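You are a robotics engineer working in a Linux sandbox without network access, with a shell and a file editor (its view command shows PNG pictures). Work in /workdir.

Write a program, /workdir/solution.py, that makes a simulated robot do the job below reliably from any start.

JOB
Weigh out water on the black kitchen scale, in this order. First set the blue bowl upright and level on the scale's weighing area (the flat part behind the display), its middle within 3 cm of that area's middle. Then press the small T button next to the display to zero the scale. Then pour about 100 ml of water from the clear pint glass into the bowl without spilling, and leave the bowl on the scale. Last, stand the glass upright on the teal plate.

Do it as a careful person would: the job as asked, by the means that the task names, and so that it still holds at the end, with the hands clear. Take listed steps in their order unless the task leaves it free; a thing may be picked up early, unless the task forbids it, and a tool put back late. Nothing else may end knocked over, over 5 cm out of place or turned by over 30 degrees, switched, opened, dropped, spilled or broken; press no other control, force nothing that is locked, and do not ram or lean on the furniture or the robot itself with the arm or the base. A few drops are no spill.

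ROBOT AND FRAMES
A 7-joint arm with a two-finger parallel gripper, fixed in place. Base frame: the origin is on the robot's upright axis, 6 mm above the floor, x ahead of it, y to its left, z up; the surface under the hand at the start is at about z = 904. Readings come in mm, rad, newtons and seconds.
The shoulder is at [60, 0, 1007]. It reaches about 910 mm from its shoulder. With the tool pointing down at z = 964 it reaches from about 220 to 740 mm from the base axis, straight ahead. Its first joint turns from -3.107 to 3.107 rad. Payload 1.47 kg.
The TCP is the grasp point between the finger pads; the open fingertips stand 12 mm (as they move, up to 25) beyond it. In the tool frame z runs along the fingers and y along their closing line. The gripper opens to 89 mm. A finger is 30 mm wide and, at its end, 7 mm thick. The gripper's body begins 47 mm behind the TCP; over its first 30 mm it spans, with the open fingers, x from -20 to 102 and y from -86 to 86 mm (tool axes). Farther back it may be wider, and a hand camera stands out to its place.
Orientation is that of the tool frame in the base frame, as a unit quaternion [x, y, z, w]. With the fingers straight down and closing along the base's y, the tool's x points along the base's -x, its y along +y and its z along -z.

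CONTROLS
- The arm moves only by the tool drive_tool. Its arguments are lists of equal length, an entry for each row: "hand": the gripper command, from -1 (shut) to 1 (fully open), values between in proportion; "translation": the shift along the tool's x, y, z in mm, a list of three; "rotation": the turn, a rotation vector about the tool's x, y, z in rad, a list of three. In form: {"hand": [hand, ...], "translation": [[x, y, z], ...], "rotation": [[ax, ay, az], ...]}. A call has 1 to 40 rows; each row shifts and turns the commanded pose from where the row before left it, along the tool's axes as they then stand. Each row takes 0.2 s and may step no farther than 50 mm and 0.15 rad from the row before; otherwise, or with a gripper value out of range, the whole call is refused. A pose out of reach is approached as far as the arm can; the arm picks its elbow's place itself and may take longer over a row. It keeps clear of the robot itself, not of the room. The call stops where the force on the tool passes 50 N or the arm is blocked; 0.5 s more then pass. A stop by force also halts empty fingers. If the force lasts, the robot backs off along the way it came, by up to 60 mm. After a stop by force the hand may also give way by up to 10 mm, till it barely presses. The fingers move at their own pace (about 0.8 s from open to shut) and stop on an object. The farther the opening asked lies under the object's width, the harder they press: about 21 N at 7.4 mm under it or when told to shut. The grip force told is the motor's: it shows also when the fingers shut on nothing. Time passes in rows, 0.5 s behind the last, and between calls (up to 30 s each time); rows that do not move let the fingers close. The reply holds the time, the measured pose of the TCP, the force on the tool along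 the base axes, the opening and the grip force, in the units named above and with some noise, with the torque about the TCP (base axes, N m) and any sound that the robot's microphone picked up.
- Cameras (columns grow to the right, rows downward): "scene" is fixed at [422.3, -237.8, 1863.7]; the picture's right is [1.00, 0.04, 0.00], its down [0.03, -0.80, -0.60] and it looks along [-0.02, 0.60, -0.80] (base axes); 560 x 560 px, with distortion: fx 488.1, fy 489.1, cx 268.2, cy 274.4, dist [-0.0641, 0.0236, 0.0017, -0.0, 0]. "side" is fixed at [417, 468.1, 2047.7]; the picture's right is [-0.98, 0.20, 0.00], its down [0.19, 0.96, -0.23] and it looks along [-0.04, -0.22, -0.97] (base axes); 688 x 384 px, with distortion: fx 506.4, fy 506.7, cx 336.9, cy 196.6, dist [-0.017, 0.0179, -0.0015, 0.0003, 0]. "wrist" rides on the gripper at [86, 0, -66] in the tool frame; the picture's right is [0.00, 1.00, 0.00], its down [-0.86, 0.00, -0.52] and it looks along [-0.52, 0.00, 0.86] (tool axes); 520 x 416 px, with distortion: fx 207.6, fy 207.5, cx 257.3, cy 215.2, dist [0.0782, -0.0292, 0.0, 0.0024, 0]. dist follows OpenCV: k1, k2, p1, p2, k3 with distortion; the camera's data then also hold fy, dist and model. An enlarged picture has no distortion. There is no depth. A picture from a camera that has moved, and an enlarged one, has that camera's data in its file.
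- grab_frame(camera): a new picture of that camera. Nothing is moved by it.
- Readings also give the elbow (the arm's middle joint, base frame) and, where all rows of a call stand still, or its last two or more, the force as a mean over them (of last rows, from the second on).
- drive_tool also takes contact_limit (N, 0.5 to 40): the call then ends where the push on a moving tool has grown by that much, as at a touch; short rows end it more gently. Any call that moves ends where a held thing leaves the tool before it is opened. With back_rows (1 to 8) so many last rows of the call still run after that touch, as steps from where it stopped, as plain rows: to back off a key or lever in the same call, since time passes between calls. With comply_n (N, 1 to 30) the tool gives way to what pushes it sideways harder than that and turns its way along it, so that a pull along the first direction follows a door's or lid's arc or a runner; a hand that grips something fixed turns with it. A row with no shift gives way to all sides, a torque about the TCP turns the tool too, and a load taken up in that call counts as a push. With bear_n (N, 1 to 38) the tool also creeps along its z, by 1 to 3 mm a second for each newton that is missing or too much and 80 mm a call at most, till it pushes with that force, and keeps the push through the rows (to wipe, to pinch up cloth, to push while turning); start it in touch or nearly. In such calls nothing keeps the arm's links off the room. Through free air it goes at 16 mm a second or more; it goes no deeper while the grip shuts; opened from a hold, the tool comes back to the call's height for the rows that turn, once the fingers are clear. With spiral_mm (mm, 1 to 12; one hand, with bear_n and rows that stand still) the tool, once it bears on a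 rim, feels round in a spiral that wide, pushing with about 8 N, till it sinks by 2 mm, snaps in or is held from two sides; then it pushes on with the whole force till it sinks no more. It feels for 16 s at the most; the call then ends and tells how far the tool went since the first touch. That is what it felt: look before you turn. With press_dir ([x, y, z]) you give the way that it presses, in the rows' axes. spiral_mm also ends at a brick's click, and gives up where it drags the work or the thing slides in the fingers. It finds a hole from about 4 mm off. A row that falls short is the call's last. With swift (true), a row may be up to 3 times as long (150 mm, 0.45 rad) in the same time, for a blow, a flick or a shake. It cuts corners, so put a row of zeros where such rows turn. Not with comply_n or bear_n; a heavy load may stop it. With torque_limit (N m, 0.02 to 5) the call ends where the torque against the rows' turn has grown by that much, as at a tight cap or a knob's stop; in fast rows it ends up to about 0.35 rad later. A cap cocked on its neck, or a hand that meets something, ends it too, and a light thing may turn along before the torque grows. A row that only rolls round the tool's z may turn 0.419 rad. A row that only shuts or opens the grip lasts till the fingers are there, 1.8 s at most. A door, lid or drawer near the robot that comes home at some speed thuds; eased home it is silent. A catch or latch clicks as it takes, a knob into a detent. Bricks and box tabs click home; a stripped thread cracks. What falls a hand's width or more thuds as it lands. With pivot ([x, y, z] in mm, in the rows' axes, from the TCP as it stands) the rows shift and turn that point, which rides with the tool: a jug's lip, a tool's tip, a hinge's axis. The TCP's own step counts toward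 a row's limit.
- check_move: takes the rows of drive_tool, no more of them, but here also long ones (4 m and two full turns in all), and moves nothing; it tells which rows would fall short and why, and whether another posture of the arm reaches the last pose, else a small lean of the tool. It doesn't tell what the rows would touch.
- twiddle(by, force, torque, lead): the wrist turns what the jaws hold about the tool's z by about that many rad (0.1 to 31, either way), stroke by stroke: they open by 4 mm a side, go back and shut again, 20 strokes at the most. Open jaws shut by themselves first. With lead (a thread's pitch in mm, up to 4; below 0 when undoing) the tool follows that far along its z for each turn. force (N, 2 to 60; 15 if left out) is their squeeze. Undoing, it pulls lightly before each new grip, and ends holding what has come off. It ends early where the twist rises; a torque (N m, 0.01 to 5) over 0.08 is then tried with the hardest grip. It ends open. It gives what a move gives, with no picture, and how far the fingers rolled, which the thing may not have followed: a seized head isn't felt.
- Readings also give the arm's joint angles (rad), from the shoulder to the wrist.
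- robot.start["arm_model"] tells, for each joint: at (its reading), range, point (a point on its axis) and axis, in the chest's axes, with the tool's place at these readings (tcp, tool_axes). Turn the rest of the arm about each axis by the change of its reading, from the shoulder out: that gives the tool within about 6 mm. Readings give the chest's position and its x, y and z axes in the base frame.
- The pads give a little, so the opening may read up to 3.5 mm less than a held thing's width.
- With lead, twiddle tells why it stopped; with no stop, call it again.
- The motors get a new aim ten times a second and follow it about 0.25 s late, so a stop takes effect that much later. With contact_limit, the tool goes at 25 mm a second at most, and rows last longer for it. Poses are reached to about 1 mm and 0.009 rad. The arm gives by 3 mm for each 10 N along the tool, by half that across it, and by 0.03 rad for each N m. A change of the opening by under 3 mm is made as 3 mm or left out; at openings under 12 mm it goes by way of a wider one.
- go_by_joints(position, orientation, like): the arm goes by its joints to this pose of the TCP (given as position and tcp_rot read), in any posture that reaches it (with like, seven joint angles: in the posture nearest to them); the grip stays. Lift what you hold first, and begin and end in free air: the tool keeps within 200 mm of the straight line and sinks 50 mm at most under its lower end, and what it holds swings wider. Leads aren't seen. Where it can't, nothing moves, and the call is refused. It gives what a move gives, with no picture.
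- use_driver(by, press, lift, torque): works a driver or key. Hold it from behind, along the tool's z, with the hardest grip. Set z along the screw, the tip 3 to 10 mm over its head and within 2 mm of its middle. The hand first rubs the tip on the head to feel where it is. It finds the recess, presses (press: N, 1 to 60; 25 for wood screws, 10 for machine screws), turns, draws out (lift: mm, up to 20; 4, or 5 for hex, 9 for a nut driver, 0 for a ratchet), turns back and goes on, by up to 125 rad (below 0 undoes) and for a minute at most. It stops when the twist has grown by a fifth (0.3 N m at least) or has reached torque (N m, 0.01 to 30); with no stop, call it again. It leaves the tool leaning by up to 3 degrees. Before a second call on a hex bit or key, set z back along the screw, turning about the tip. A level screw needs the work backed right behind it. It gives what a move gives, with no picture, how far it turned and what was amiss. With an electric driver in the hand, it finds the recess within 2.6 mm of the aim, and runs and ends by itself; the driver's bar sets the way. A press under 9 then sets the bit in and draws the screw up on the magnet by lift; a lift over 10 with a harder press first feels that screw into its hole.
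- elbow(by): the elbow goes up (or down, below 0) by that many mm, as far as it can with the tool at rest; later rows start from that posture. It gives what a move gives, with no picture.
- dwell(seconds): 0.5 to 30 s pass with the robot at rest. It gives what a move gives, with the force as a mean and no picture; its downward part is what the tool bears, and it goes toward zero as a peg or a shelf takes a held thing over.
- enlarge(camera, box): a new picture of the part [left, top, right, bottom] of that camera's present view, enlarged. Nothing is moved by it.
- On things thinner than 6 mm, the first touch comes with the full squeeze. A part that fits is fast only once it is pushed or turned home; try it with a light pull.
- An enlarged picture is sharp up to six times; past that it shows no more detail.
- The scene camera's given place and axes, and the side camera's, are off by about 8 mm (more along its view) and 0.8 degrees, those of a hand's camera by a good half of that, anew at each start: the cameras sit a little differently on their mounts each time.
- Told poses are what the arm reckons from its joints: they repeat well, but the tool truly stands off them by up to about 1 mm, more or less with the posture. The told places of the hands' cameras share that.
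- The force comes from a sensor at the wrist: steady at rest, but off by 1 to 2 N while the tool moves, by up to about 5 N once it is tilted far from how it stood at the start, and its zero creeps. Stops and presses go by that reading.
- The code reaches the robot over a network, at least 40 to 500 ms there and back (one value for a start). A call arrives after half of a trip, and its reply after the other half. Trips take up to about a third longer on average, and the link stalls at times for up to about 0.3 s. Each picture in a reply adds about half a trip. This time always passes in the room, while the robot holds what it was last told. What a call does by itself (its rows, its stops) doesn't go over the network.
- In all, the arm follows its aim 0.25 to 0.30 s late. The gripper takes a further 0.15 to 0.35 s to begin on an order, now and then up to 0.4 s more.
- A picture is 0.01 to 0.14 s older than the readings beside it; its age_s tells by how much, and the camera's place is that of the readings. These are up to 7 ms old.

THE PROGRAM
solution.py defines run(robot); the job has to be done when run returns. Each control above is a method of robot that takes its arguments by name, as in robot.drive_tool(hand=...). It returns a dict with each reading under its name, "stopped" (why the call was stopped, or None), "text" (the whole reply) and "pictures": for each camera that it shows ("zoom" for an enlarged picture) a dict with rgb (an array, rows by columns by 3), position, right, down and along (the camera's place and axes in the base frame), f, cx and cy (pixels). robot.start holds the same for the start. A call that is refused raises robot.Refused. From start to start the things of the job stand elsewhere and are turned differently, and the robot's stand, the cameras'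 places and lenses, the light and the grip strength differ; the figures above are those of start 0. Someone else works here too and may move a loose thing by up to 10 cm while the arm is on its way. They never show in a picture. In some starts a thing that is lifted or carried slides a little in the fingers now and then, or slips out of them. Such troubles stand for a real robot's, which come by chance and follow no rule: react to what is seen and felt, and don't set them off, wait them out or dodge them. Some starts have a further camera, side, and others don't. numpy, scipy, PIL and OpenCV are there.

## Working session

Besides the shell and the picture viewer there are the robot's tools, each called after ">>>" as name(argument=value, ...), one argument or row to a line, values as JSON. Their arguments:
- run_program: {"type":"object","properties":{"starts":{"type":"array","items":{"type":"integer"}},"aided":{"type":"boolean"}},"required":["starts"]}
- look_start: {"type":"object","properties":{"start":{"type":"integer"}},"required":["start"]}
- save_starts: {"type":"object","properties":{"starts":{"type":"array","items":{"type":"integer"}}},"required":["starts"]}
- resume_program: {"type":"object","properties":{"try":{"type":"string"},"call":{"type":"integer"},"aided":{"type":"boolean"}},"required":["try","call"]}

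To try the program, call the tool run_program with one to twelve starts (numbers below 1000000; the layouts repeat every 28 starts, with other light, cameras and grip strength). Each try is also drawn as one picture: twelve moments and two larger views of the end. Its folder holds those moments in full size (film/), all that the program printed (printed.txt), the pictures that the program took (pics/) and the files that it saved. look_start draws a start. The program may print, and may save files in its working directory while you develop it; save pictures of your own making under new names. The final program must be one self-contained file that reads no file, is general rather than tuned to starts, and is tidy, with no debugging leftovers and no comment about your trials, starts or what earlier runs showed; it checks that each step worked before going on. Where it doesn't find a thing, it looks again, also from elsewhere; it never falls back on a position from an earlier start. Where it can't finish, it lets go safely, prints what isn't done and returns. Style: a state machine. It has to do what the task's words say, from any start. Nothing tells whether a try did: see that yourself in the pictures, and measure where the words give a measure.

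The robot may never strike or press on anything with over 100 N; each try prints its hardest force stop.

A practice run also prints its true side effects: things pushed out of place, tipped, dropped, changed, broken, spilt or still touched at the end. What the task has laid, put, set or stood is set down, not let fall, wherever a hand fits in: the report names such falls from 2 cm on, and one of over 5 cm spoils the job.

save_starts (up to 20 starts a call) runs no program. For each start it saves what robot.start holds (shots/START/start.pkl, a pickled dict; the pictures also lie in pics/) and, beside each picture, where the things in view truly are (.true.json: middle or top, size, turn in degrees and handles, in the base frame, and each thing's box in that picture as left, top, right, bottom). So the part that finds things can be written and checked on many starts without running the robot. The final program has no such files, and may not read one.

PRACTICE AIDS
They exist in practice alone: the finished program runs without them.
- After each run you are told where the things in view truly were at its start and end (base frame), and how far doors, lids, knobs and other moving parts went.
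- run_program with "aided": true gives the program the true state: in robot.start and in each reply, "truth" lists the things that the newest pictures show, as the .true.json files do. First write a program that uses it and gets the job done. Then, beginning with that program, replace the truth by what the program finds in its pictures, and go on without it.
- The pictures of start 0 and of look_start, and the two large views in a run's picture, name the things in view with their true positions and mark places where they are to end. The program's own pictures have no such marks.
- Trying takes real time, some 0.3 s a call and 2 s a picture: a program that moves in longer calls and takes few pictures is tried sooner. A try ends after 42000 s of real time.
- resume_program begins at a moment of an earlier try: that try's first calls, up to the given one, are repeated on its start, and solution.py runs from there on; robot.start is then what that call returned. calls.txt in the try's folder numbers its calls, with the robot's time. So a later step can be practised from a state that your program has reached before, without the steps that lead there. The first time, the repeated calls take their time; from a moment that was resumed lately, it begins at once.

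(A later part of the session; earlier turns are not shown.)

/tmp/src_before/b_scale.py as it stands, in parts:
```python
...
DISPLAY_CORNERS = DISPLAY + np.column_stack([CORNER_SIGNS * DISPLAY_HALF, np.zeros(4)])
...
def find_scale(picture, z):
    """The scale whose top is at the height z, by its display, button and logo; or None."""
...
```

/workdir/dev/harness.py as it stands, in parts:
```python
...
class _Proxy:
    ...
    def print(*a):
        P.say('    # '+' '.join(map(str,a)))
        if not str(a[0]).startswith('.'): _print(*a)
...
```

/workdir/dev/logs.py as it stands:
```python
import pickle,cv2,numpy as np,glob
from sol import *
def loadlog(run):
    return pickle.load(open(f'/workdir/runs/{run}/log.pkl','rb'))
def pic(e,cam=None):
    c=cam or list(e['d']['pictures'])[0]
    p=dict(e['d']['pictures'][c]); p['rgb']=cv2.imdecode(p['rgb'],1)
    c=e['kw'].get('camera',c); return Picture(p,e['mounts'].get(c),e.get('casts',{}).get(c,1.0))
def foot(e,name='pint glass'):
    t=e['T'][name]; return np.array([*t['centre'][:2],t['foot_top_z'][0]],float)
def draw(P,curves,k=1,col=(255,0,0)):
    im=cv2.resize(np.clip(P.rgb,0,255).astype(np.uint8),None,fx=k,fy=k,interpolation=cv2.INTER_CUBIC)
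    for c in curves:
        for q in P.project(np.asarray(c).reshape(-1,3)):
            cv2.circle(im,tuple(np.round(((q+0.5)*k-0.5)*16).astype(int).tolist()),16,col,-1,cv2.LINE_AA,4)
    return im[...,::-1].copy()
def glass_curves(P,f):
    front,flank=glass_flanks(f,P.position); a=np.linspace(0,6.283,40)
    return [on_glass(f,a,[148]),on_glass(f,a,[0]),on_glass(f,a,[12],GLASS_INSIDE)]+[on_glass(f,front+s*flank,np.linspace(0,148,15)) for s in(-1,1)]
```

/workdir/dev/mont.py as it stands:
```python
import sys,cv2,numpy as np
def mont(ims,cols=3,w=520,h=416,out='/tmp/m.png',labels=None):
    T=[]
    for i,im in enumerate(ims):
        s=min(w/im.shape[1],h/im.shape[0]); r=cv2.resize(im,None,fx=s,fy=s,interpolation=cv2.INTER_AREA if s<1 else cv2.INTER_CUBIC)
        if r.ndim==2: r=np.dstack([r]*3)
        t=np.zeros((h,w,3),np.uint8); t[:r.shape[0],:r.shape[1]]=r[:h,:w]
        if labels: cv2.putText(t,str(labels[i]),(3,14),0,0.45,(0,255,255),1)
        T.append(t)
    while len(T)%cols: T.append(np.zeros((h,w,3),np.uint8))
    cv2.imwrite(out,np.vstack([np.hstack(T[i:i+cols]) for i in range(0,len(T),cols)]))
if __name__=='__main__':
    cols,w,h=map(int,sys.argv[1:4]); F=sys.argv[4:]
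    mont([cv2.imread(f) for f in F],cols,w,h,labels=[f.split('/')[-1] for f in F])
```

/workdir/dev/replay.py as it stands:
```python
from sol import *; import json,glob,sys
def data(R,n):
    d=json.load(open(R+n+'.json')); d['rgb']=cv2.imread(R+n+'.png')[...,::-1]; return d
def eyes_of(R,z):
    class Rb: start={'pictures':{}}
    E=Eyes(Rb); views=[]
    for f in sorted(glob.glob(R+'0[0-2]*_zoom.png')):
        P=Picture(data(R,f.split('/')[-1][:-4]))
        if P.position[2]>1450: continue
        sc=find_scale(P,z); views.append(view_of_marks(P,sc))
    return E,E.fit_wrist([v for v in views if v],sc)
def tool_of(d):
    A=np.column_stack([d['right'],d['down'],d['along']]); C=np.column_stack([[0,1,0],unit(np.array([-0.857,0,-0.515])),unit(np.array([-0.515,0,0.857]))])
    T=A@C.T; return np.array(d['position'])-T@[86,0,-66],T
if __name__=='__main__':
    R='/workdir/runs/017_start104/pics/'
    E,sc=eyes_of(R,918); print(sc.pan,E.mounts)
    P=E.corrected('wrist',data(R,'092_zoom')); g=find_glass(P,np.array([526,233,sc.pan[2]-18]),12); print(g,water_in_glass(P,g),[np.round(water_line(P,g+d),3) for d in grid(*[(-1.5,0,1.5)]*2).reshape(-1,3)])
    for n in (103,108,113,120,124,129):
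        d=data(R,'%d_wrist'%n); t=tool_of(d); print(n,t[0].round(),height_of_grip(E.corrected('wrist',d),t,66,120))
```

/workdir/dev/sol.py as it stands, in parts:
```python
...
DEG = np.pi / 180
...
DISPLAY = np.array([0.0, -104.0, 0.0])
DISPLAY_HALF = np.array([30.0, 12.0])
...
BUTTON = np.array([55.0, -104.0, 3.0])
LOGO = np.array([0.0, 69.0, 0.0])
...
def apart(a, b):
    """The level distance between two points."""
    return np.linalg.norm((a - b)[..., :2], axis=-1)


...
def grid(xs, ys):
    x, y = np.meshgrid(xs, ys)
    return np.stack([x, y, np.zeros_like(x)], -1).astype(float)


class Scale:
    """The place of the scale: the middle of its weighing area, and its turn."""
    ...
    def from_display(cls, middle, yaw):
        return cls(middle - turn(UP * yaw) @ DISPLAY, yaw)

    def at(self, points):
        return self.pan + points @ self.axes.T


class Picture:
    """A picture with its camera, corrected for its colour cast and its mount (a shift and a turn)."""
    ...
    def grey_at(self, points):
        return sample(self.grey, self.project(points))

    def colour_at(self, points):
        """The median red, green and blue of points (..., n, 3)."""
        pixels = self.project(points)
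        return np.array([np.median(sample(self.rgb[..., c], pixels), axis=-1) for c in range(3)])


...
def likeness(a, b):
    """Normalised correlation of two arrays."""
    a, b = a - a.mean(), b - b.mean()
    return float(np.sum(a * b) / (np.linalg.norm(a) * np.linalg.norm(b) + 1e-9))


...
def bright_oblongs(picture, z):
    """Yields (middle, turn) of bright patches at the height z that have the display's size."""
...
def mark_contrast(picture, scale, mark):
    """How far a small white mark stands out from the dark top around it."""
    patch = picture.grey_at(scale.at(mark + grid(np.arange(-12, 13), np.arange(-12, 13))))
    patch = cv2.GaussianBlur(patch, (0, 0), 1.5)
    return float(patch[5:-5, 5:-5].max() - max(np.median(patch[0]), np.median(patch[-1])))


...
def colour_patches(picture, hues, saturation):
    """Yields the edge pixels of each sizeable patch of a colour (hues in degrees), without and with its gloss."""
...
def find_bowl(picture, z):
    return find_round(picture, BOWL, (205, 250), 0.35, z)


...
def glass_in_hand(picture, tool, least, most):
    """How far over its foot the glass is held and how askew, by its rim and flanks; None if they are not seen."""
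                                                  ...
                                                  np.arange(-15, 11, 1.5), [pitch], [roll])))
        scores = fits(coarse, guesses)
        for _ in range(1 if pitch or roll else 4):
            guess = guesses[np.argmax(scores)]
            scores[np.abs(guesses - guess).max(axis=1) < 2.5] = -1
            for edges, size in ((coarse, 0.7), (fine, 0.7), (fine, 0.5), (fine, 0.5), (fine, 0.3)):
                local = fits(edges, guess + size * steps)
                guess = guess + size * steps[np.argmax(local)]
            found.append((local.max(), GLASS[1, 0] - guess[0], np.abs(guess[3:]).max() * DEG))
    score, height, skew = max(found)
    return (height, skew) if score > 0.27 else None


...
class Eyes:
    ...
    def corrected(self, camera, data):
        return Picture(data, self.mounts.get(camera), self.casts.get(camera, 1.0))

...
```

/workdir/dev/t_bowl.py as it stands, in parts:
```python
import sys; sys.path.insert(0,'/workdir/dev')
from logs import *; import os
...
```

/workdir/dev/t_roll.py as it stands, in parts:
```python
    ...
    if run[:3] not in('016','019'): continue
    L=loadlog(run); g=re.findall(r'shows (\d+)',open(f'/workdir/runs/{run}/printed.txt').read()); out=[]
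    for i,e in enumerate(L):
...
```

View /tmp/m.png

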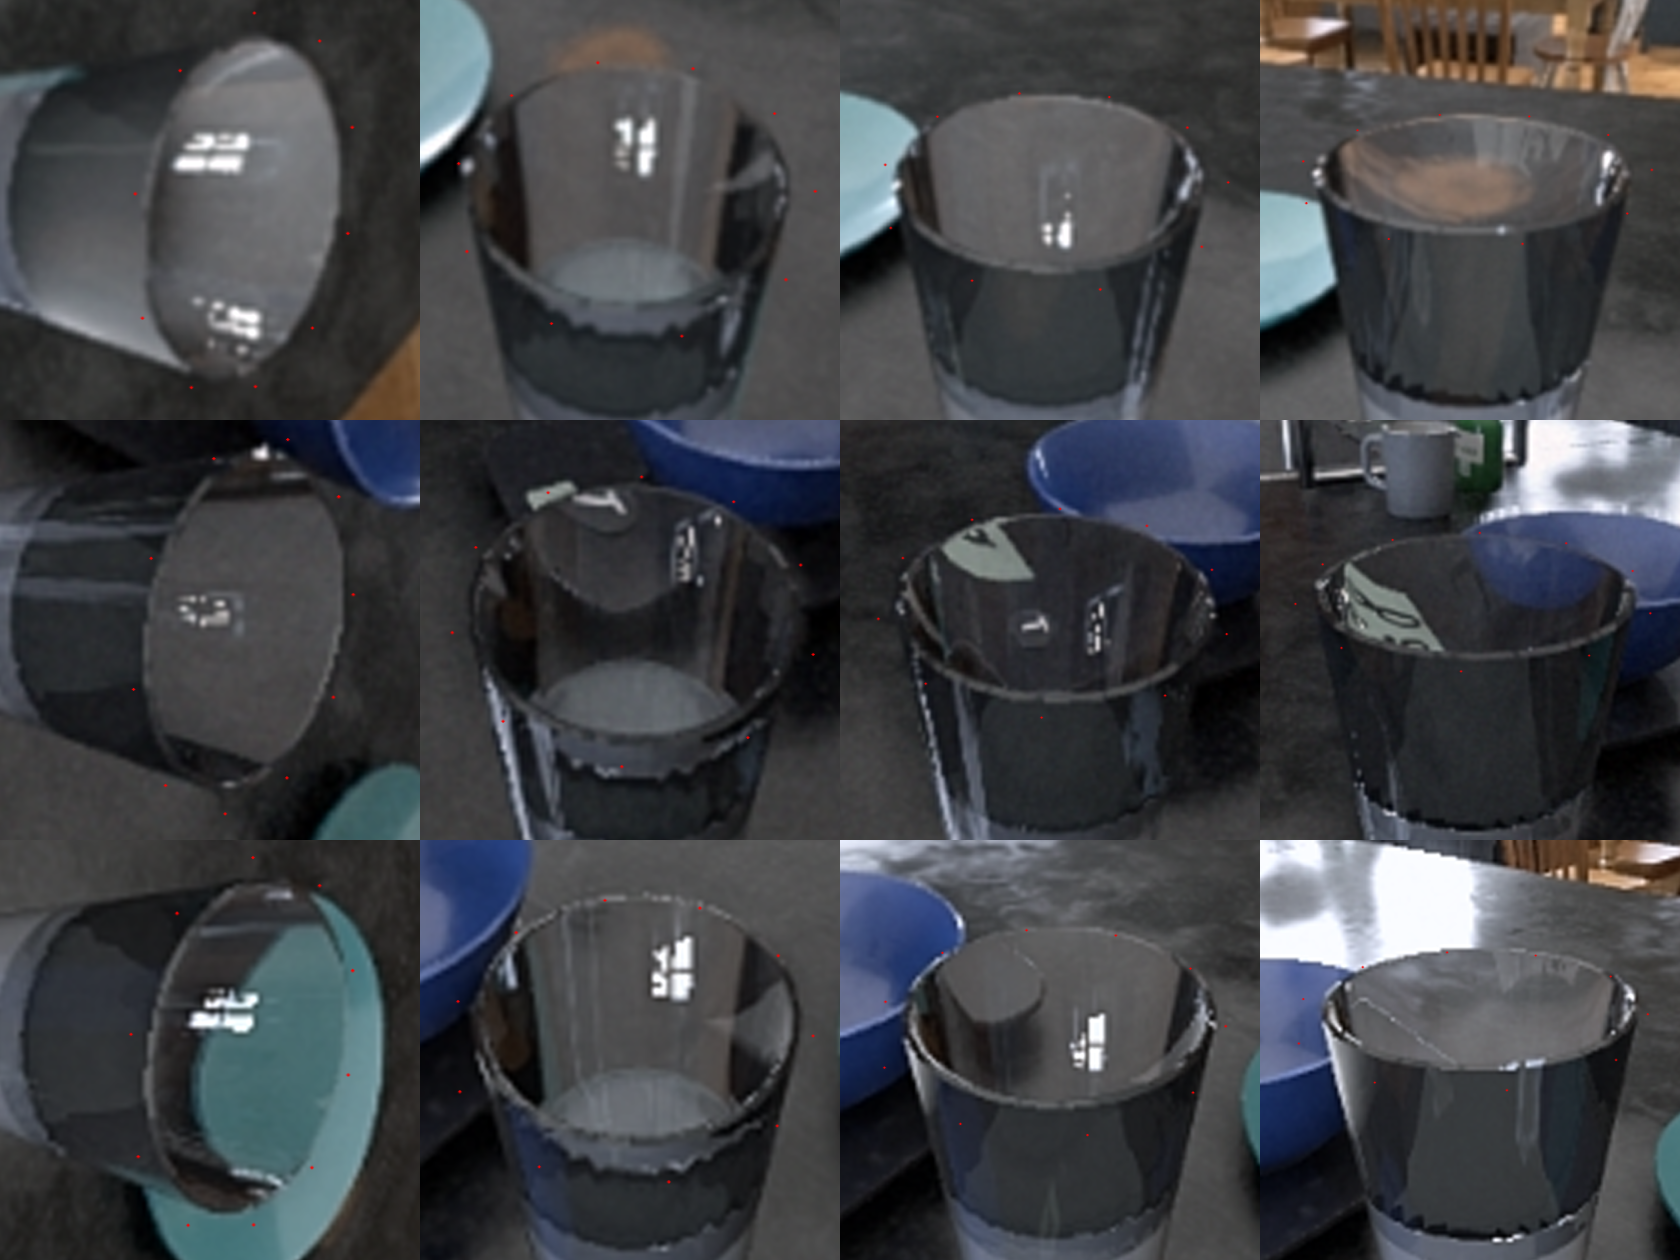

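```bash
cd /workdir/dev; cat > t_grip4.py <<'E'
import sys; sys.path.insert(0,'/workdir/dev')
from logs import *
import multiprocessing as mp, os, inspect, sol
src=inspect.getsource(sol.glass_in_hand).replace("np.abs(guess[3:]).max() * DEG","tuple(guess[1:])").replace("return (height, skew) if score > 0.27 else None","return score,height,skew")
exec(src)
def one(run):
    L=loadlog(run); out=[]
    X=[l.strip() for l in open(f'/workdir/runs/{run}/printed.txt') if l.startswith('EXP')]
    idx=[i for i,e in enumerate(L) if e['name']=='dwell']
    for x,i in zip(X,idx):
        d=L[i]['d']; P=pic(L[i+1]); pose=np.array(d['position']),Rotation.from_quat(d['tcp_rot']).as_matrix()
        h=float(x.split()[2]); sl=float(x.split()[-1])
        s,H,g=glass_in_hand(P,pose,h+sl-8,h+sl+24)
        out.append((x,s,H-h,g))
    return out
if __name__=='__main__':
    runs=[os.path.basename(r) for r in glob.glob('/workdir/runs/%s_*'%sys.argv[1])]
    with mp.Pool(8) as p: R=sum(p.map(one,runs),[])
    for x,s,H,g in sorted(R):
        t=int(x.split(']')[0].split()[-1]); sl=float(x.split()[-1])
        if t>1 or abs(H-sl)>5 or s<0.3: print(' '.join(x.split()[1:4]),'tilt',t,'slid %d'%sl,'| %.2f slid %.0f z %.0f pitch %.1f roll %.1f'%(s,H,g[1],g[2],g[3]))
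E
python3 t_grip4.py 023
```

```text
0 70 -1 tilt 3 slid 2 | 0.39 slid -4 z -5 pitch 1.4 roll -0.3
0 70 -1 tilt 5 slid 3 | 0.55 slid 7 z -2 pitch 5.0 roll -0.3
0 70 -1 tilt 5 slid 4 | 0.51 slid 2 z -10 pitch 5.0 roll 0.7
0 70 -1 tilt 5 slid 3 | 0.42 slid 6 z -14 pitch 4.5 roll 0.3
0 70 -1 tilt 3 slid 6 | 0.27 slid 22 z -13 pitch 0.0 roll 0.0
0 70 -1 tilt 3 slid 0 | 0.48 slid -3 z -9 pitch 2.6 roll 0.2
0 70 -6 tilt 3 slid 18 | 0.47 slid 21 z -7 pitch 3.0 roll 0.5
0 70 -6 tilt 2 slid 1 | 0.45 slid 6 z -4 pitch 3.8 roll -1.2
0 70 -6 tilt 2 slid 2 | 0.43 slid -4 z -12 pitch 1.2 roll 1.1
0 70 -6 tilt 2 slid 20 | 0.45 slid 22 z -9 pitch 1.9 roll 0.8
0 70 -6 tilt 3 slid 2 | 0.54 slid 2 z -8 pitch 3.4 roll -0.8
0 70 -6 tilt 3 slid 1 | 0.55 slid 1 z -8 pitch 3.6 roll -0.3
0 70 -6 tilt 3 slid 1 | 0.26 slid 21 z -14 pitch 3.6 roll -1.9
0 70 -6 tilt 3 slid 4 | 0.27 slid 25 z -15 pitch 0.8 roll -0.3
0 70 -6 tilt 2 slid 12 | 0.43 slid 9 z -16 pitch 3.1 roll -1.3
0 70 -6 tilt 2 slid 7 | 0.59 slid 10 z -3 pitch 2.6 roll -0.6
0 70 2 tilt 4 slid 2 | 0.55 slid 5 z 3 pitch 4.1 roll -0.3
0 70 2 tilt 4 slid 2 | 0.47 slid 3 z -5 pitch 4.3 roll 0.2
0 70 2 tilt 2 slid 0 | 0.53 slid 3 z -1 pitch 2.8 roll 0.7
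0 70 2 tilt 4 slid 2 | 0.50 slid -1 z -10 pitch 4.3 roll 0.4
0 70 2 tilt 3 slid 26 | 0.54 slid 30 z -6 pitch 3.1 roll 0.1
0 70 2 tilt 5 slid 5 | 0.27 slid 21 z -12 pitch 0.4 roll 4.5
0 70 2 tilt 8 slid 19 | 0.44 slid 16 z -10 pitch 5.9 roll 0.2
0 70 2 tilt 5 slid 5 | 0.37 slid 1 z -15 pitch 4.0 roll -0.8
0 70 2 tilt 0 slid 0 | 0.24 slid -8 z -8 pitch 3.5 roll -2.1
0 70 2 tilt 8 slid 21 | 0.40 slid 20 z -9 pitch 6.3 roll 0.3
0 85 -4 tilt 3 slid 2 | 0.41 slid -1 z -15 pitch 4.3 roll -0.5
0 85 -4 tilt 3 slid 3 | 0.34 slid -7 z -15 pitch 4.9 roll -1.9
0 85 -4 tilt 2 slid 2 | 0.52 slid 3 z -4 pitch 3.4 roll 0.3
0 85 -4 tilt 4 slid 1 | 0.51 slid 1 z -10 pitch 4.7 roll -0.6
0 85 -4 tilt 2 slid 3 | 0.45 slid 8 z -6 pitch 0.9 roll 2.0
0 85 -4 tilt 3 slid 3 | 0.46 slid 7 z -7 pitch 4.5 roll 0.8
0 85 -4 tilt 3 slid 1 | 0.52 slid -1 z -10 pitch 2.8 roll -0.3
0 85 -4 tilt 2 slid 25 | 0.57 slid 29 z 2 pitch 2.2 roll 0.3
0 85 2 tilt 5 slid 2 | 0.49 slid 7 z -4 pitch 4.8 roll 1.4
0 85 2 tilt 4 slid 2 | 0.46 slid -2 z -10 pitch 3.3 roll 0.3
0 85 2 tilt 3 slid 2 | 0.52 slid 3 z -5 pitch 2.6 roll -0.3
0 85 2 tilt 4 slid 6 | 0.51 slid 4 z -10 pitch 4.7 roll 0.4
0 85 2 tilt 2 slid 25 | 0.55 slid 27 z -6 pitch 1.9 roll 1.4
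0 85 2 tilt 5 slid 5 | 0.52 slid 11 z -5 pitch 4.8 roll 0.3
0 85 2 tilt 3 slid 9 | 0.51 slid 11 z -8 pitch 1.4 roll 0.0
0 85 2 tilt 0 slid 0 | 0.56 slid 5 z 4 pitch -0.7 roll -0.2
0 85 2 tilt 0 slid 0 | 0.47 slid -10 z -7 pitch 0.6 roll -0.9
0 85 2 tilt 3 slid 24 | 0.53 slid 20 z -8 pitch 1.9 roll 1.1
0 85 2 tilt 5 slid 12 | 0.49 slid 13 z -9 pitch 6.4 roll -0.8
0 85 2 tilt 0 slid -1 | 0.46 slid -10 z -8 pitch 1.0 roll -0.7
0 85 2 tilt 3 slid 2 | 0.57 slid 5 z 5 pitch 4.0 roll 0.0
0 85 2 tilt 5 slid 5 | 0.55 slid 6 z -3 pitch 5.6 roll -0.6
0 85 2 tilt 7 slid 20 | 0.53 slid 25 z 1 pitch 7.1 roll -0.3
0 85 2 tilt 2 slid 0 | 0.50 slid -4 z -9 pitch 2.0 roll -0.3
18 70 -4 tilt 1 slid 18 | 0.49 slid 24 z -3 pitch 0.5 roll 0.2
18 70 -4 tilt 1 slid 1 | 0.26 slid -7 z -11 pitch 5.7 roll 0.0
18 70 2 tilt 1 slid 0 | 0.26 slid -8 z -9 pitch 4.0 roll -1.0
27 70 2 tilt 3 slid 1 | 0.58 slid 6 z 4 pitch 3.0 roll -0.3
27 70 2 tilt 5 slid 31 | 0.53 slid 36 z -4 pitch 4.7 roll 0.0
27 70 2 tilt 5 slid 41 | 0.56 slid 43 z -2 pitch 5.0 roll 0.2
27 70 2 tilt 5 slid 40 | 0.43 slid 32 z -15 pitch 6.1 roll 0.0
9 70 2 tilt 4 slid 40 | 0.43 slid 31 z -14 pitch 5.9 roll -0.2
```

```bash
cd /workdir/dev; cat > /tmp/v.py <<'E'
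import sys; sys.path.insert(0,'/workdir/dev')
from replay import *
from mont import mont
import sol
R='/workdir/runs/022_start137/pics/'
E,sc=eyes_of(R,924); print(sc.pan)
fs=sorted(glob.glob(R+'*_wrist.png'))[-12:]; ims=[];lab=[]
for f in fs:
    n=f.split('/')[-1][:-4]; P=E.corrected('wrist',data(R,n)); g=find_bowl(P,sc.pan[2]); print(n,g)
    im=P.rgb.clip(0,255).astype(np.uint8)[...,::-1].copy()
    for e in colour_patches(P,(205,250),0.35): im[e[:,1].astype(int),e[:,0].astype(int)]=(0,0,255)
    ims.append(im); lab.append(n+str(g is not None))
mont(ims[2:10],4,440,352,labels=lab[2:10])
E
python3 /tmp/v.py
```

```text
[368.09479989 387.9263582  923.95937339]
144_wrist [365.50080835 388.09756428 923.95937339]
146_wrist [366.59606781 389.02277189 923.95937339]
148_wrist [366.65362892 389.32926228 923.95937339]
153_wrist None
155_wrist None
157_wrist None
159_wrist None
162_wrist None
164_wrist [365.775968   387.58447097 923.95937339]
165_wrist [365.7851186  387.57031581 923.95937339]
167_wrist [365.7641896  387.62294802 923.95937339]
169_wrist [365.76027374 387.68577287 923.95937339]
```

View /tmp/m.png

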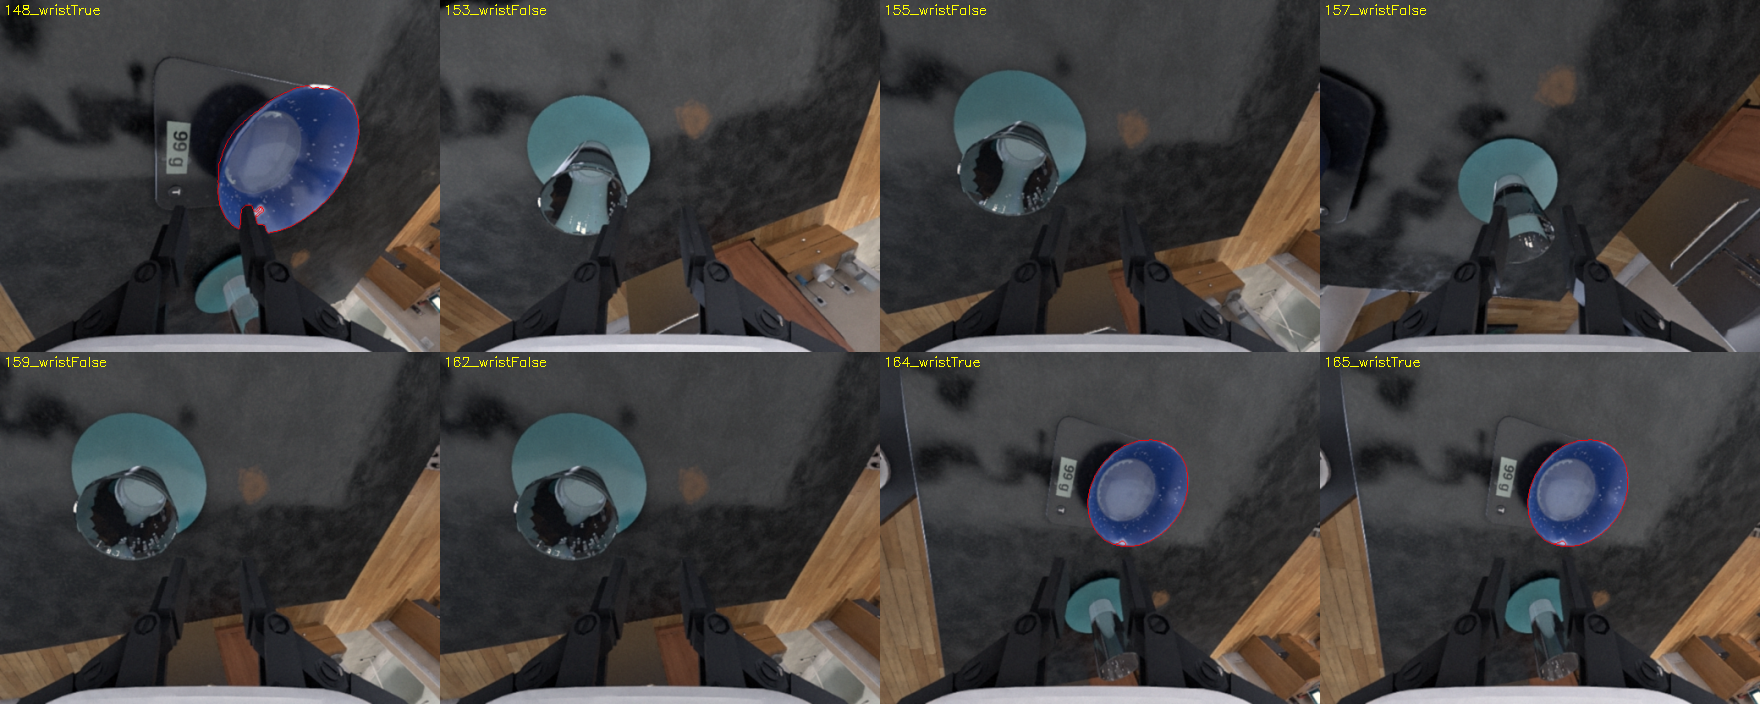

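```bash
cd /workdir/dev; cat ../src/b_scale.py ../src/b_zread.py; cat > /tmp/v.py <<'E'
import sys; sys.path.insert(0,'/workdir/dev')
from replay import *
from mont import mont
from logs import draw
R='/workdir/runs/022_start137/pics/'
E,sc=eyes_of(R,924); print(sc.pan)
ims=[];lab=[]
for f in sorted(glob.glob(R+'*.png')):
    n=f.split('/')[-1][:-4]
    if not 133<=int(n[:3])<=146: continue
    P=E.corrected('wrist',data(R,n)); g=find_scale(P,sc.pan[2]); print(n,g and (g.pan.round(),round(g.yaw/DEG)))
    if g and apart(g.pan,sc.pan)>20: ims.append(draw(P,[g.at(DISPLAY_CORNERS),g.at(BUTTON)],2)); lab.append(n)
mont(ims[:2],2,900,720,labels=lab)
E
python3 /tmp/v.py
```

```text
# ---------------------------------------------------------------- seeing the scale

CORNER_SIGNS = np.array([[-1, 1], [1, 1], [1, -1], [-1, -1]])
DISPLAY_CORNERS = DISPLAY + np.column_stack([CORNER_SIGNS * DISPLAY_HALF, np.zeros(4)])


def bright_oblongs(picture, z):
    """Yields (middle, turn) of bright patches at the height z that have the display's size."""
    for level in 40 * 1.17 ** np.arange(12):
        mask = (picture.grey > level).astype(np.uint8)
        for contour in cv2.findContours(mask, cv2.RETR_LIST, cv2.CHAIN_APPROX_SIMPLE)[0]:
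            hull = cv2.convexHull(contour)
            if cv2.contourArea(hull) < 50:
                continue
            flat = picture.on_level(hull, z)[:, :2].astype(np.float32)
            middle, (long, short), angle = cv2.minAreaRect(flat)
            if long < short:
                long, short, angle = short, long, angle + 90
            middle = np.array([*middle, z])
            if (50 < long < 70 and 17 < short < 31 and within_reach(middle)
                    and cv2.contourArea(flat) > 0.8 * long * short):
                yield middle, angle * DEG


def mark_contrast(picture, scale, mark):
    """How far a small white mark stands out from the dark top around it."""
    patch = picture.grey_at(scale.at(mark + grid(np.arange(-12, 13), np.arange(-12, 13))))
    patch = cv2.GaussianBlur(patch, (0, 0), 1.5)
    return float(patch[5:-5, 5:-5].max() - max(np.median(patch[0]), np.median(patch[-1])))


def colour_cast(picture, scale):
    """The tint that the camera gives to all it shows, as three factors, by the display's pale green."""
    tint = picture.colour_at(scale.at(DISPLAY + grid(np.arange(-27, 28), (-10, 10)).reshape(-1, 3))) / DISPLAY_COLOUR
    return tint / tint.mean()


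def find_scale(picture, z):
    """The scale whose top is at the height z, by its display, button and logo; or None."""
    strip = grid(np.arange(-40, 41), np.arange(-19, 20))
    beyond = np.max(np.abs(strip[..., :2]) - DISPLAY_HALF, axis=-1)
    border, around = (beyond < -1) & (beyond > -4), beyond > 2
    best, best_score = None, 0.85
    for middle, angle in bright_oblongs(picture, z):
        for yaw in (angle, angle + np.pi):
            scale = Scale.from_display(middle, yaw)
            points = scale.at(DISPLAY + strip)
            patch = picture.grey_at(points)
            bright, dark = np.median(patch[border]), np.median(patch[around])
            red, green, blue = picture.colour_at(points[border]) / (picture.colour_at(points[around]) + 1)
            if bright < 1.25 * dark or green < (red + blue) / 2 or min(red, blue) < 0.6 * green:
                continue
            shape = likeness(patch[border | around], border[border | around].astype(float))
            marks = [np.clip(mark_contrast(picture, scale, m) / (bright - dark), 0, 0.3)
                     for m in (BUTTON, LOGO)]
            if shape > 0.7 and shape + sum(marks) > best_score:
                best, best_score = scale, shape + sum(marks)
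    return best


def display_corners(picture, scale):
    """The pixels of the display's four corners, from its edges; None if they are not clear."""
    across = np.arange(-3, 3.01, 0.1)
    lines = []
    for a, b in zip(DISPLAY_CORNERS, np.roll(DISPLAY_CORNERS, -1, axis=0)):
        out = unit((a + b) / 2 - DISPLAY)
        share = np.linspace(0.08, 0.92, 40)
        points = a + share[:, None, None] * (b - a) + across[:, None] * out
        fall = -ndimage.gaussian_filter1d(picture.grey_at(scale.at(points)), 3, axis=1, order=1)
        offset = across[np.argmax(fall, axis=1)]
        ends = least_squares(lambda e: e[0] + (e[1] - e[0]) * share - offset,
                             [np.median(offset)] * 2, loss="cauchy", f_scale=0.2)
        if np.mean(np.abs(ends.fun) < 0.5) < 0.5:
            return None
        lines.append(np.cross(a + out * ends.x[0] + UP, b + out * ends.x[1] + UP))
    corners = np.cross(np.roll(lines, 1, axis=0), lines)
    pixels = picture.project(scale.at(corners / corners[:, 2:] - UP))
    return pixels if picture.holds(pixels).all() else None


def logo_pixel(picture, scale):
    """The pixel of the middle of the logo at the back of the scale, or None."""
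    points = scale.at(LOGO + grid(np.arange(-32, 32, 0.25), np.arange(-14, 14, 0.25)))
    if not picture.holds(picture.project(points)).all():
        return None
    patch = cv2.morphologyEx(picture.grey_at(points), cv2.MORPH_TOPHAT, np.ones((45, 45), np.uint8))
    weight = np.maximum(patch - 0.35 * patch.max(), 0)
    if patch.max() < 25 or weight[[0, -1]].any() or weight[:, [0, -1]].any():
        return None
    return picture.project(np.tensordot(weight, points, 2) / weight.sum())


def measure_scale(picture, z):
    """The scale and the pixels of its display's corners, or None."""
    scale = find_scale(picture, z)
    pixels = display_corners(picture, scale) if scale else None
    if pixels is None:
        return None
    corners = picture.on_level(pixels, z)
    along = CORNER_SIGNS[:, 0] @ corners
    return Scale.from_display(corners.mean(axis=0), np.arctan2(along[1], along[0])), pixels


# ---------------------------------------------------------------- reading the display

DIGIT_ROWS = (
    "..++++-....-+++.....+##+-....+##+-......-#+...+++++++...-###+..-++###++..-+##++....++++-..",
    ".+#####-..+##-+....######+..######+.....###-..######+..+#####+.-#######-.###+##+..######..",
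    "-##-.+##..#++#+...-##-.-##.-#+..-##....+###+..##.......##-.-++......-##.-##..-##.--+..--+.",
    "-##...##..-.+##-...--..-##......-##...-#+++-..##......-++...........##-.-##-.-##-+#+..-##+",
    "+##...##+...+##-.......+##....--##+...++.+#+.-#####+..-#+-#++-.....+##...+##++#+.+##..-##+",
    "+##...##+...-##-......+##-....####...+#-.+#+.-###+###.+#######....-##-....#####-.-##+-+##+",
    "+##...##+...-##-.....+##-.....-+###--#+..+#+..--..-##++##-.-##+...+##....##+--##-.+######+",
    "-##...##-...+##-....###-.........##++##++###+......##+-##...##+...##+...+##...###..----##+",
    ".##-.-##-...-##-...+##.....-##...##++########-+-...##+-##-..##+..-##-...+##...###.--..-##-",
    ".+#+-+##..--+##+---##+----.-##+++##-.....+#+.+##--+##-.###-+##-..+##....-##+.-##--##+-##+.",
    ".-#####-.-########+#######-.-#####+......+#+..+#####+..-#####+...+##.....-#####+..+#####-.",
    "...+++....---------+++++++....-+--.......---...-+++.....--+--....---.......-+--....-++-...",
)
DIGITS = np.hsplit(np.array([[".-+#".index(c) for c in row] for row in DIGIT_ROWS], np.float32), 10)
TYPE_SIZES = {1: 85.0, 2: 85.0, 3: 79.3}    # by the count of digits, on a display 240 px wide


def read_digit(ink, left, top, width, height):
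    """The digit in this cell of the display, or None if none fits clearly."""
    cell = grid((np.arange(9) + 0.5) * width / 9 + left, (np.arange(12) + 0.5) * height / 12 + top)[..., :2]
    looks = [sample(ink, cell - 0.5 + shift) for shift in itertools.product((-1.5, 0, 1.5), repeat=2)]
    fits = np.array([max(likeness(look, digit) for look in looks) for digit in DIGITS])
    second, first = np.sort(fits)[-2:]
    return int(np.argmax(fits)) if first > 0.82 and first > second + 0.03 else None


def read_display(picture, corners):
    """The grams that the display shows, or None."""
    frame = np.float32([[0, 0], [240, 0], [240, 96], [0, 96]]) - 0.5
    flat = cv2.warpPerspective(picture.grey, cv2.getPerspectiveTransform(np.float32(corners), frame), (240, 96))
    flat = cv2.GaussianBlur(flat, (0, 0), 1)
    ink = 1 - flat / (cv2.morphologyEx(flat, cv2.MORPH_CLOSE, np.ones((25, 25))) + 1e-3)
    ink = cv2.GaussianBlur(ink / np.maximum(cv2.dilate(ink, np.ones((11, 11))), 0.25), (0, 0), 1.5)
    for count, size in TYPE_SIZES.items():
        pitch, space = 0.556 * size, 0.278 * size
        left = 120 - (count * pitch + space + 0.611 * size) / 2
        right = left + count * pitch
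        blanks = ink[20:70, int(left) - 14:int(left)], ink[20:70, int(right) + 2:int(right + space) - 2]
        digits = [read_digit(ink, left + i * pitch, 48 - 0.47 * size, pitch, 0.74 * size) for i in range(count)]
        if None not in digits and max(blank.mean() for blank in blanks) < 0.3:
            return int("".join(map(str, digits)))
    return None


[368.09479989 387.9263582  923.95937339]
133_wrist None
136_wrist None
138_wrist (array([658., 224., 924.]), 155)
139_wrist (array([367., 388., 924.]), 312)
140_zoom None
141_zoom None
142_zoom None
144_wrist (array([366., 388., 924.]), 313)
146_wrist (array([370., 387., 924.]), 311)
```

View /tmp/m.png

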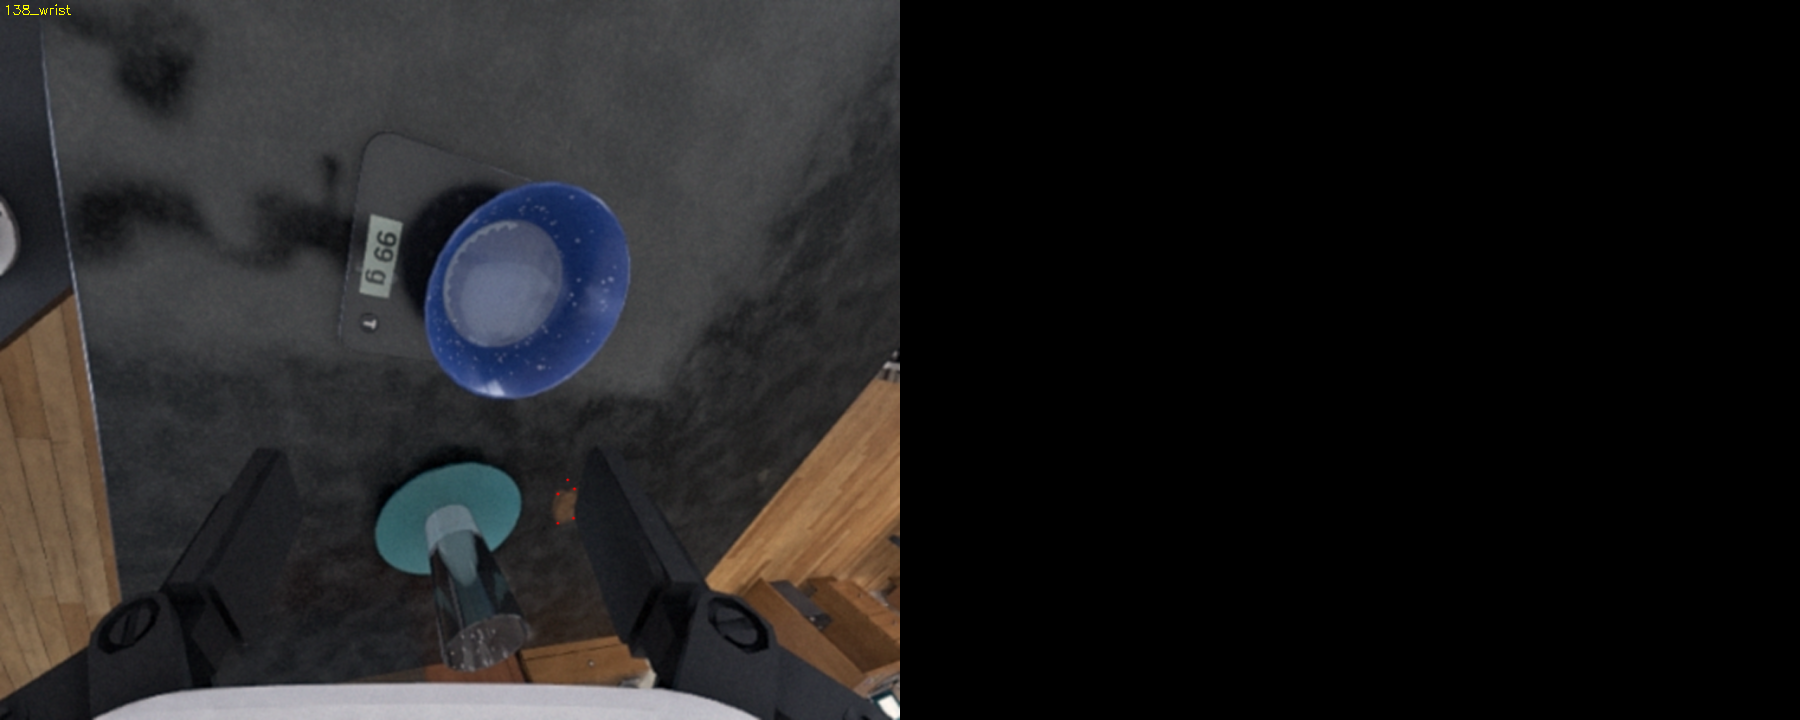

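```bash
cd /workdir/dev; cat > t_scale.py <<'E'
import sys; sys.path.insert(0,'/workdir/dev')
from logs import *
import multiprocessing as mp, os
def cands(picture,z):
    strip = grid(np.arange(-40, 41), np.arange(-19, 20))
    beyond = np.max(np.abs(strip[..., :2]) - DISPLAY_HALF, axis=-1)
    border, around = (beyond < -1) & (beyond > -4), beyond > 2
    for middle, angle in bright_oblongs(picture, z):
        for yaw in (angle, angle + np.pi):
            scale = Scale.from_display(middle, yaw)
            points = scale.at(DISPLAY + strip)
            patch = picture.grey_at(points)
            bright, dark = np.median(patch[border]), np.median(patch[around])
            own=picture.colour_at(points[border]); ar=picture.colour_at(points[around])
            red, green, blue = own / (ar + 1)
            if bright < 1.25 * dark or green < (red + blue) / 2 or min(red, blue) < 0.6 * green: continue
            shape = likeness(patch[border | around], border[border | around].astype(float))
            marks = [mark_contrast(picture, scale, m) for m in (BUTTON, LOGO)]
            sc=shape+sum(np.clip(np.array(marks)/(bright-dark),0,.3))
            if shape>0.7 and sc>0.85: yield scale,[sc,shape,bright,dark,*marks,own[0]/own[1],own[2]/own[1]]
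def one(run):
    L=loadlog(run); out=[]
    for i,e in enumerate(L):
        if e['name'] in('grab_frame','enlarge') and 'kitchen scale pan' in e['T']:
            t=e['T']['kitchen scale pan']; S=Scale(t['top'],t['yaw']*DEG); P=pic(e); best={}
            for s,f in cands(P,S.pan[2]):
                k=0 if apart(s.pan,S.pan)<45 else 1 if apart(s.at(DISPLAY),S.at(DISPLAY))<40 else 2
                if k not in best or f[0]>best[k][0]: best[k]=f
            out+=[(k,f,run,i,e['where'].split('>')[-1],e['name'][0]+e['kw']['camera']) for k,f in best.items()]
    return out
if __name__=='__main__':
    runs=[os.path.basename(r) for p in('013','014','016','021') for r in glob.glob('/workdir/runs/%s_*'%p)]
    with mp.Pool(8) as p: R=sum(p.map(one,runs,1),[])
    pickle.dump(R,open('/tmp/sc.pkl','wb'))
    np.set_printoptions(precision=2,suppress=True,linewidth=150)
    T=np.array([r[1] for r in R if r[0]==0]); T=np.column_stack([T,T[:,2]-T[:,3],T[:,2]/T[:,3]]); print(len(T)); print(np.percentile(T,[0,0.5,5,50,95,99.5,100],axis=0))
    Fa=[r for r in R if r[0]==2]; print(len(Fa))
    for r in sorted(Fa,key=lambda r:-r[1][0])[:25]: print(np.array(r[1]),*r[2:])
    from replay import data
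    for s,f in cands(Picture(data('/workdir/runs/022_start137/pics/','138_wrist')),924): print(s.pan.round(),np.array(f))
E
timeout 560 python3 t_scale.py
```

```text
2907
[[  0.89   0.71  83.6   19.92  -8.18 -43.03   0.84   0.91  44.37   1.63]
 [  0.96   0.79 101.14  28.63   0.33 -15.41   0.86   0.92  57.51   1.99]
 [  1.18   0.86 123.32  38.2   54.29  -4.46   0.89   0.93  70.84   2.1 ]
 [  1.31   0.95 152.12  62.85  82.82   7.14   0.93   0.97  90.43   2.39]
 [  1.59   0.99 178.82  78.52 109.44 109.96   0.96   1.16 112.88   3.64]
 [  1.59   0.99 195.93  86.76 127.98 129.96   0.98   1.16 125.35   4.09]
 [  1.59   0.99 210.36  92.82 148.84 146.21   0.99   1.17 137.18   5.87]]
30
[ 1.41  0.81 69.4  50.02 11.19  8.47  0.76  1.59] 021_start119 88 measure_water gwrist
[ 1.4   0.8  76.26 56.06  8.39 12.22  0.74  1.57] 021_start119 133 close_in gwrist
[ 1.38  0.78 83.74 65.06 10.62 28.82  0.73  1.63] 014_start35 88 measure_water gwrist
[ 1.38  0.78 75.6  58.3   6.69 26.24  0.72  1.66] 014_start35 90 close_in gwrist
[ 1.36  0.84 76.13 54.27  6.49  4.9   0.75  1.58] 021_start119 92 close_in gwrist
[ 1.35  0.82 70.53 50.7   8.14  4.56  0.75  1.61] 021_start119 351 close_in gwrist
[ 1.34  0.84 64.72 46.52  3.84  5.25  0.76  1.63] 021_start119 135 close_in gwrist
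[ 1.31  0.83 64.63 48.4   4.32  3.45  0.75  1.62] 021_start119 308 close_in gwrist
[ 1.3   0.77 60.72 39.39  5.89  5.42  1.26  0.94] 014_start29 148 look_closely gwrist
[ 1.26  0.84 63.9  45.55  5.24  2.46  0.74  1.59] 021_start119 310 close_in gwrist
[ 1.26  0.81 60.19 44.05  8.41  2.43  0.75  1.65] 021_start119 179 close_in gwrist
[ 1.26  0.76 61.97 39.78 11.59  4.36  1.25  0.95] 014_start29 254 look_closely gwrist
[ 1.2   0.85 63.29 43.96  1.3   5.5   0.76  1.56] 021_start119 439 close_in gwrist
[ 1.19  0.76 62.08 40.13  6.78  2.68  1.26  0.94] 014_start29 165 look_closely gwrist
[ 1.18  0.73 62.48 41.6   3.07  8.15  1.26  0.94] 014_start29 42 look_closely gwrist
[ 1.16  0.83 69.85 50.49  3.52  2.98  0.76  1.59] 021_start119 267 close_in gwrist
[ 1.15  0.76 62.26 40.24  8.33  2.01  1.25  0.94] 014_start29 51 look_closely gwrist
[  1.15   0.75 106.13  82.54  30.72   2.19   1.02   1.01] 016_start29 105 measure_slide gwrist
[ 1.14  0.85 75.72 53.47  4.17  2.27  0.76  1.56] 021_start119 181 close_in gwrist
[ 1.13  0.75 60.42 39.84 10.07  1.69  1.26  0.93] 014_start29 104 look_closely gwrist
[ 1.12  0.76 63.78 41.85  5.98  1.84  1.26  0.94] 014_start29 86 look_closely gwrist
[ 1.1   0.77 65.57 46.82  3.39  2.76  0.76  1.6 ] 021_start119 224 close_in gwrist
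[ 1.09  0.84 71.15 49.82  3.02  2.32  0.75  1.55] 021_start119 137 close_in gwrist
[  1.06   0.72 155.92  96.83  93.27   2.23   0.98   1.02] 016_start42 142 measure_slide gwrist
[  1.01   0.8  172.5   95.23  16.1    0.1    0.89   1.2 ] 014_start34 101 measure_slide gwrist
[655. 225. 924.] [ 1.28  0.77 61.43 39.46  4.76 10.83  1.18  0.85]
[748. 411. 924.] [ 0.97  0.77 61.43 39.46  2.38  2.05  1.18  0.85]
[212. 244. 924.] [  0.92   0.85 129.65  63.58   1.42   3.61   0.87   1.04]
[363. 386. 924.] [  1.21   0.85 129.65  63.58  67.95   3.82   0.87   1.04]
[211. 247. 924.] [  0.97   0.88 133.77  62.73   0.88   5.27   0.87   1.04]
[367. 385. 924.] [  1.2    0.88 133.77  62.73  68.19   0.77   0.87   1.04]
[212. 246. 924.] [  0.96   0.88 133.3   62.75   1.27   4.44   0.87   1.04]
[365. 387. 924.] [  1.21   0.88 133.3   62.75  68.58   2.17   0.87   1.04]
[212. 246. 924.] [  0.96   0.88 133.57  62.73   1.15   4.6    0.88   1.04]
[366. 386. 924.] [  1.2    0.88 133.57  62.73  68.41   1.78   0.88   1.04]
```

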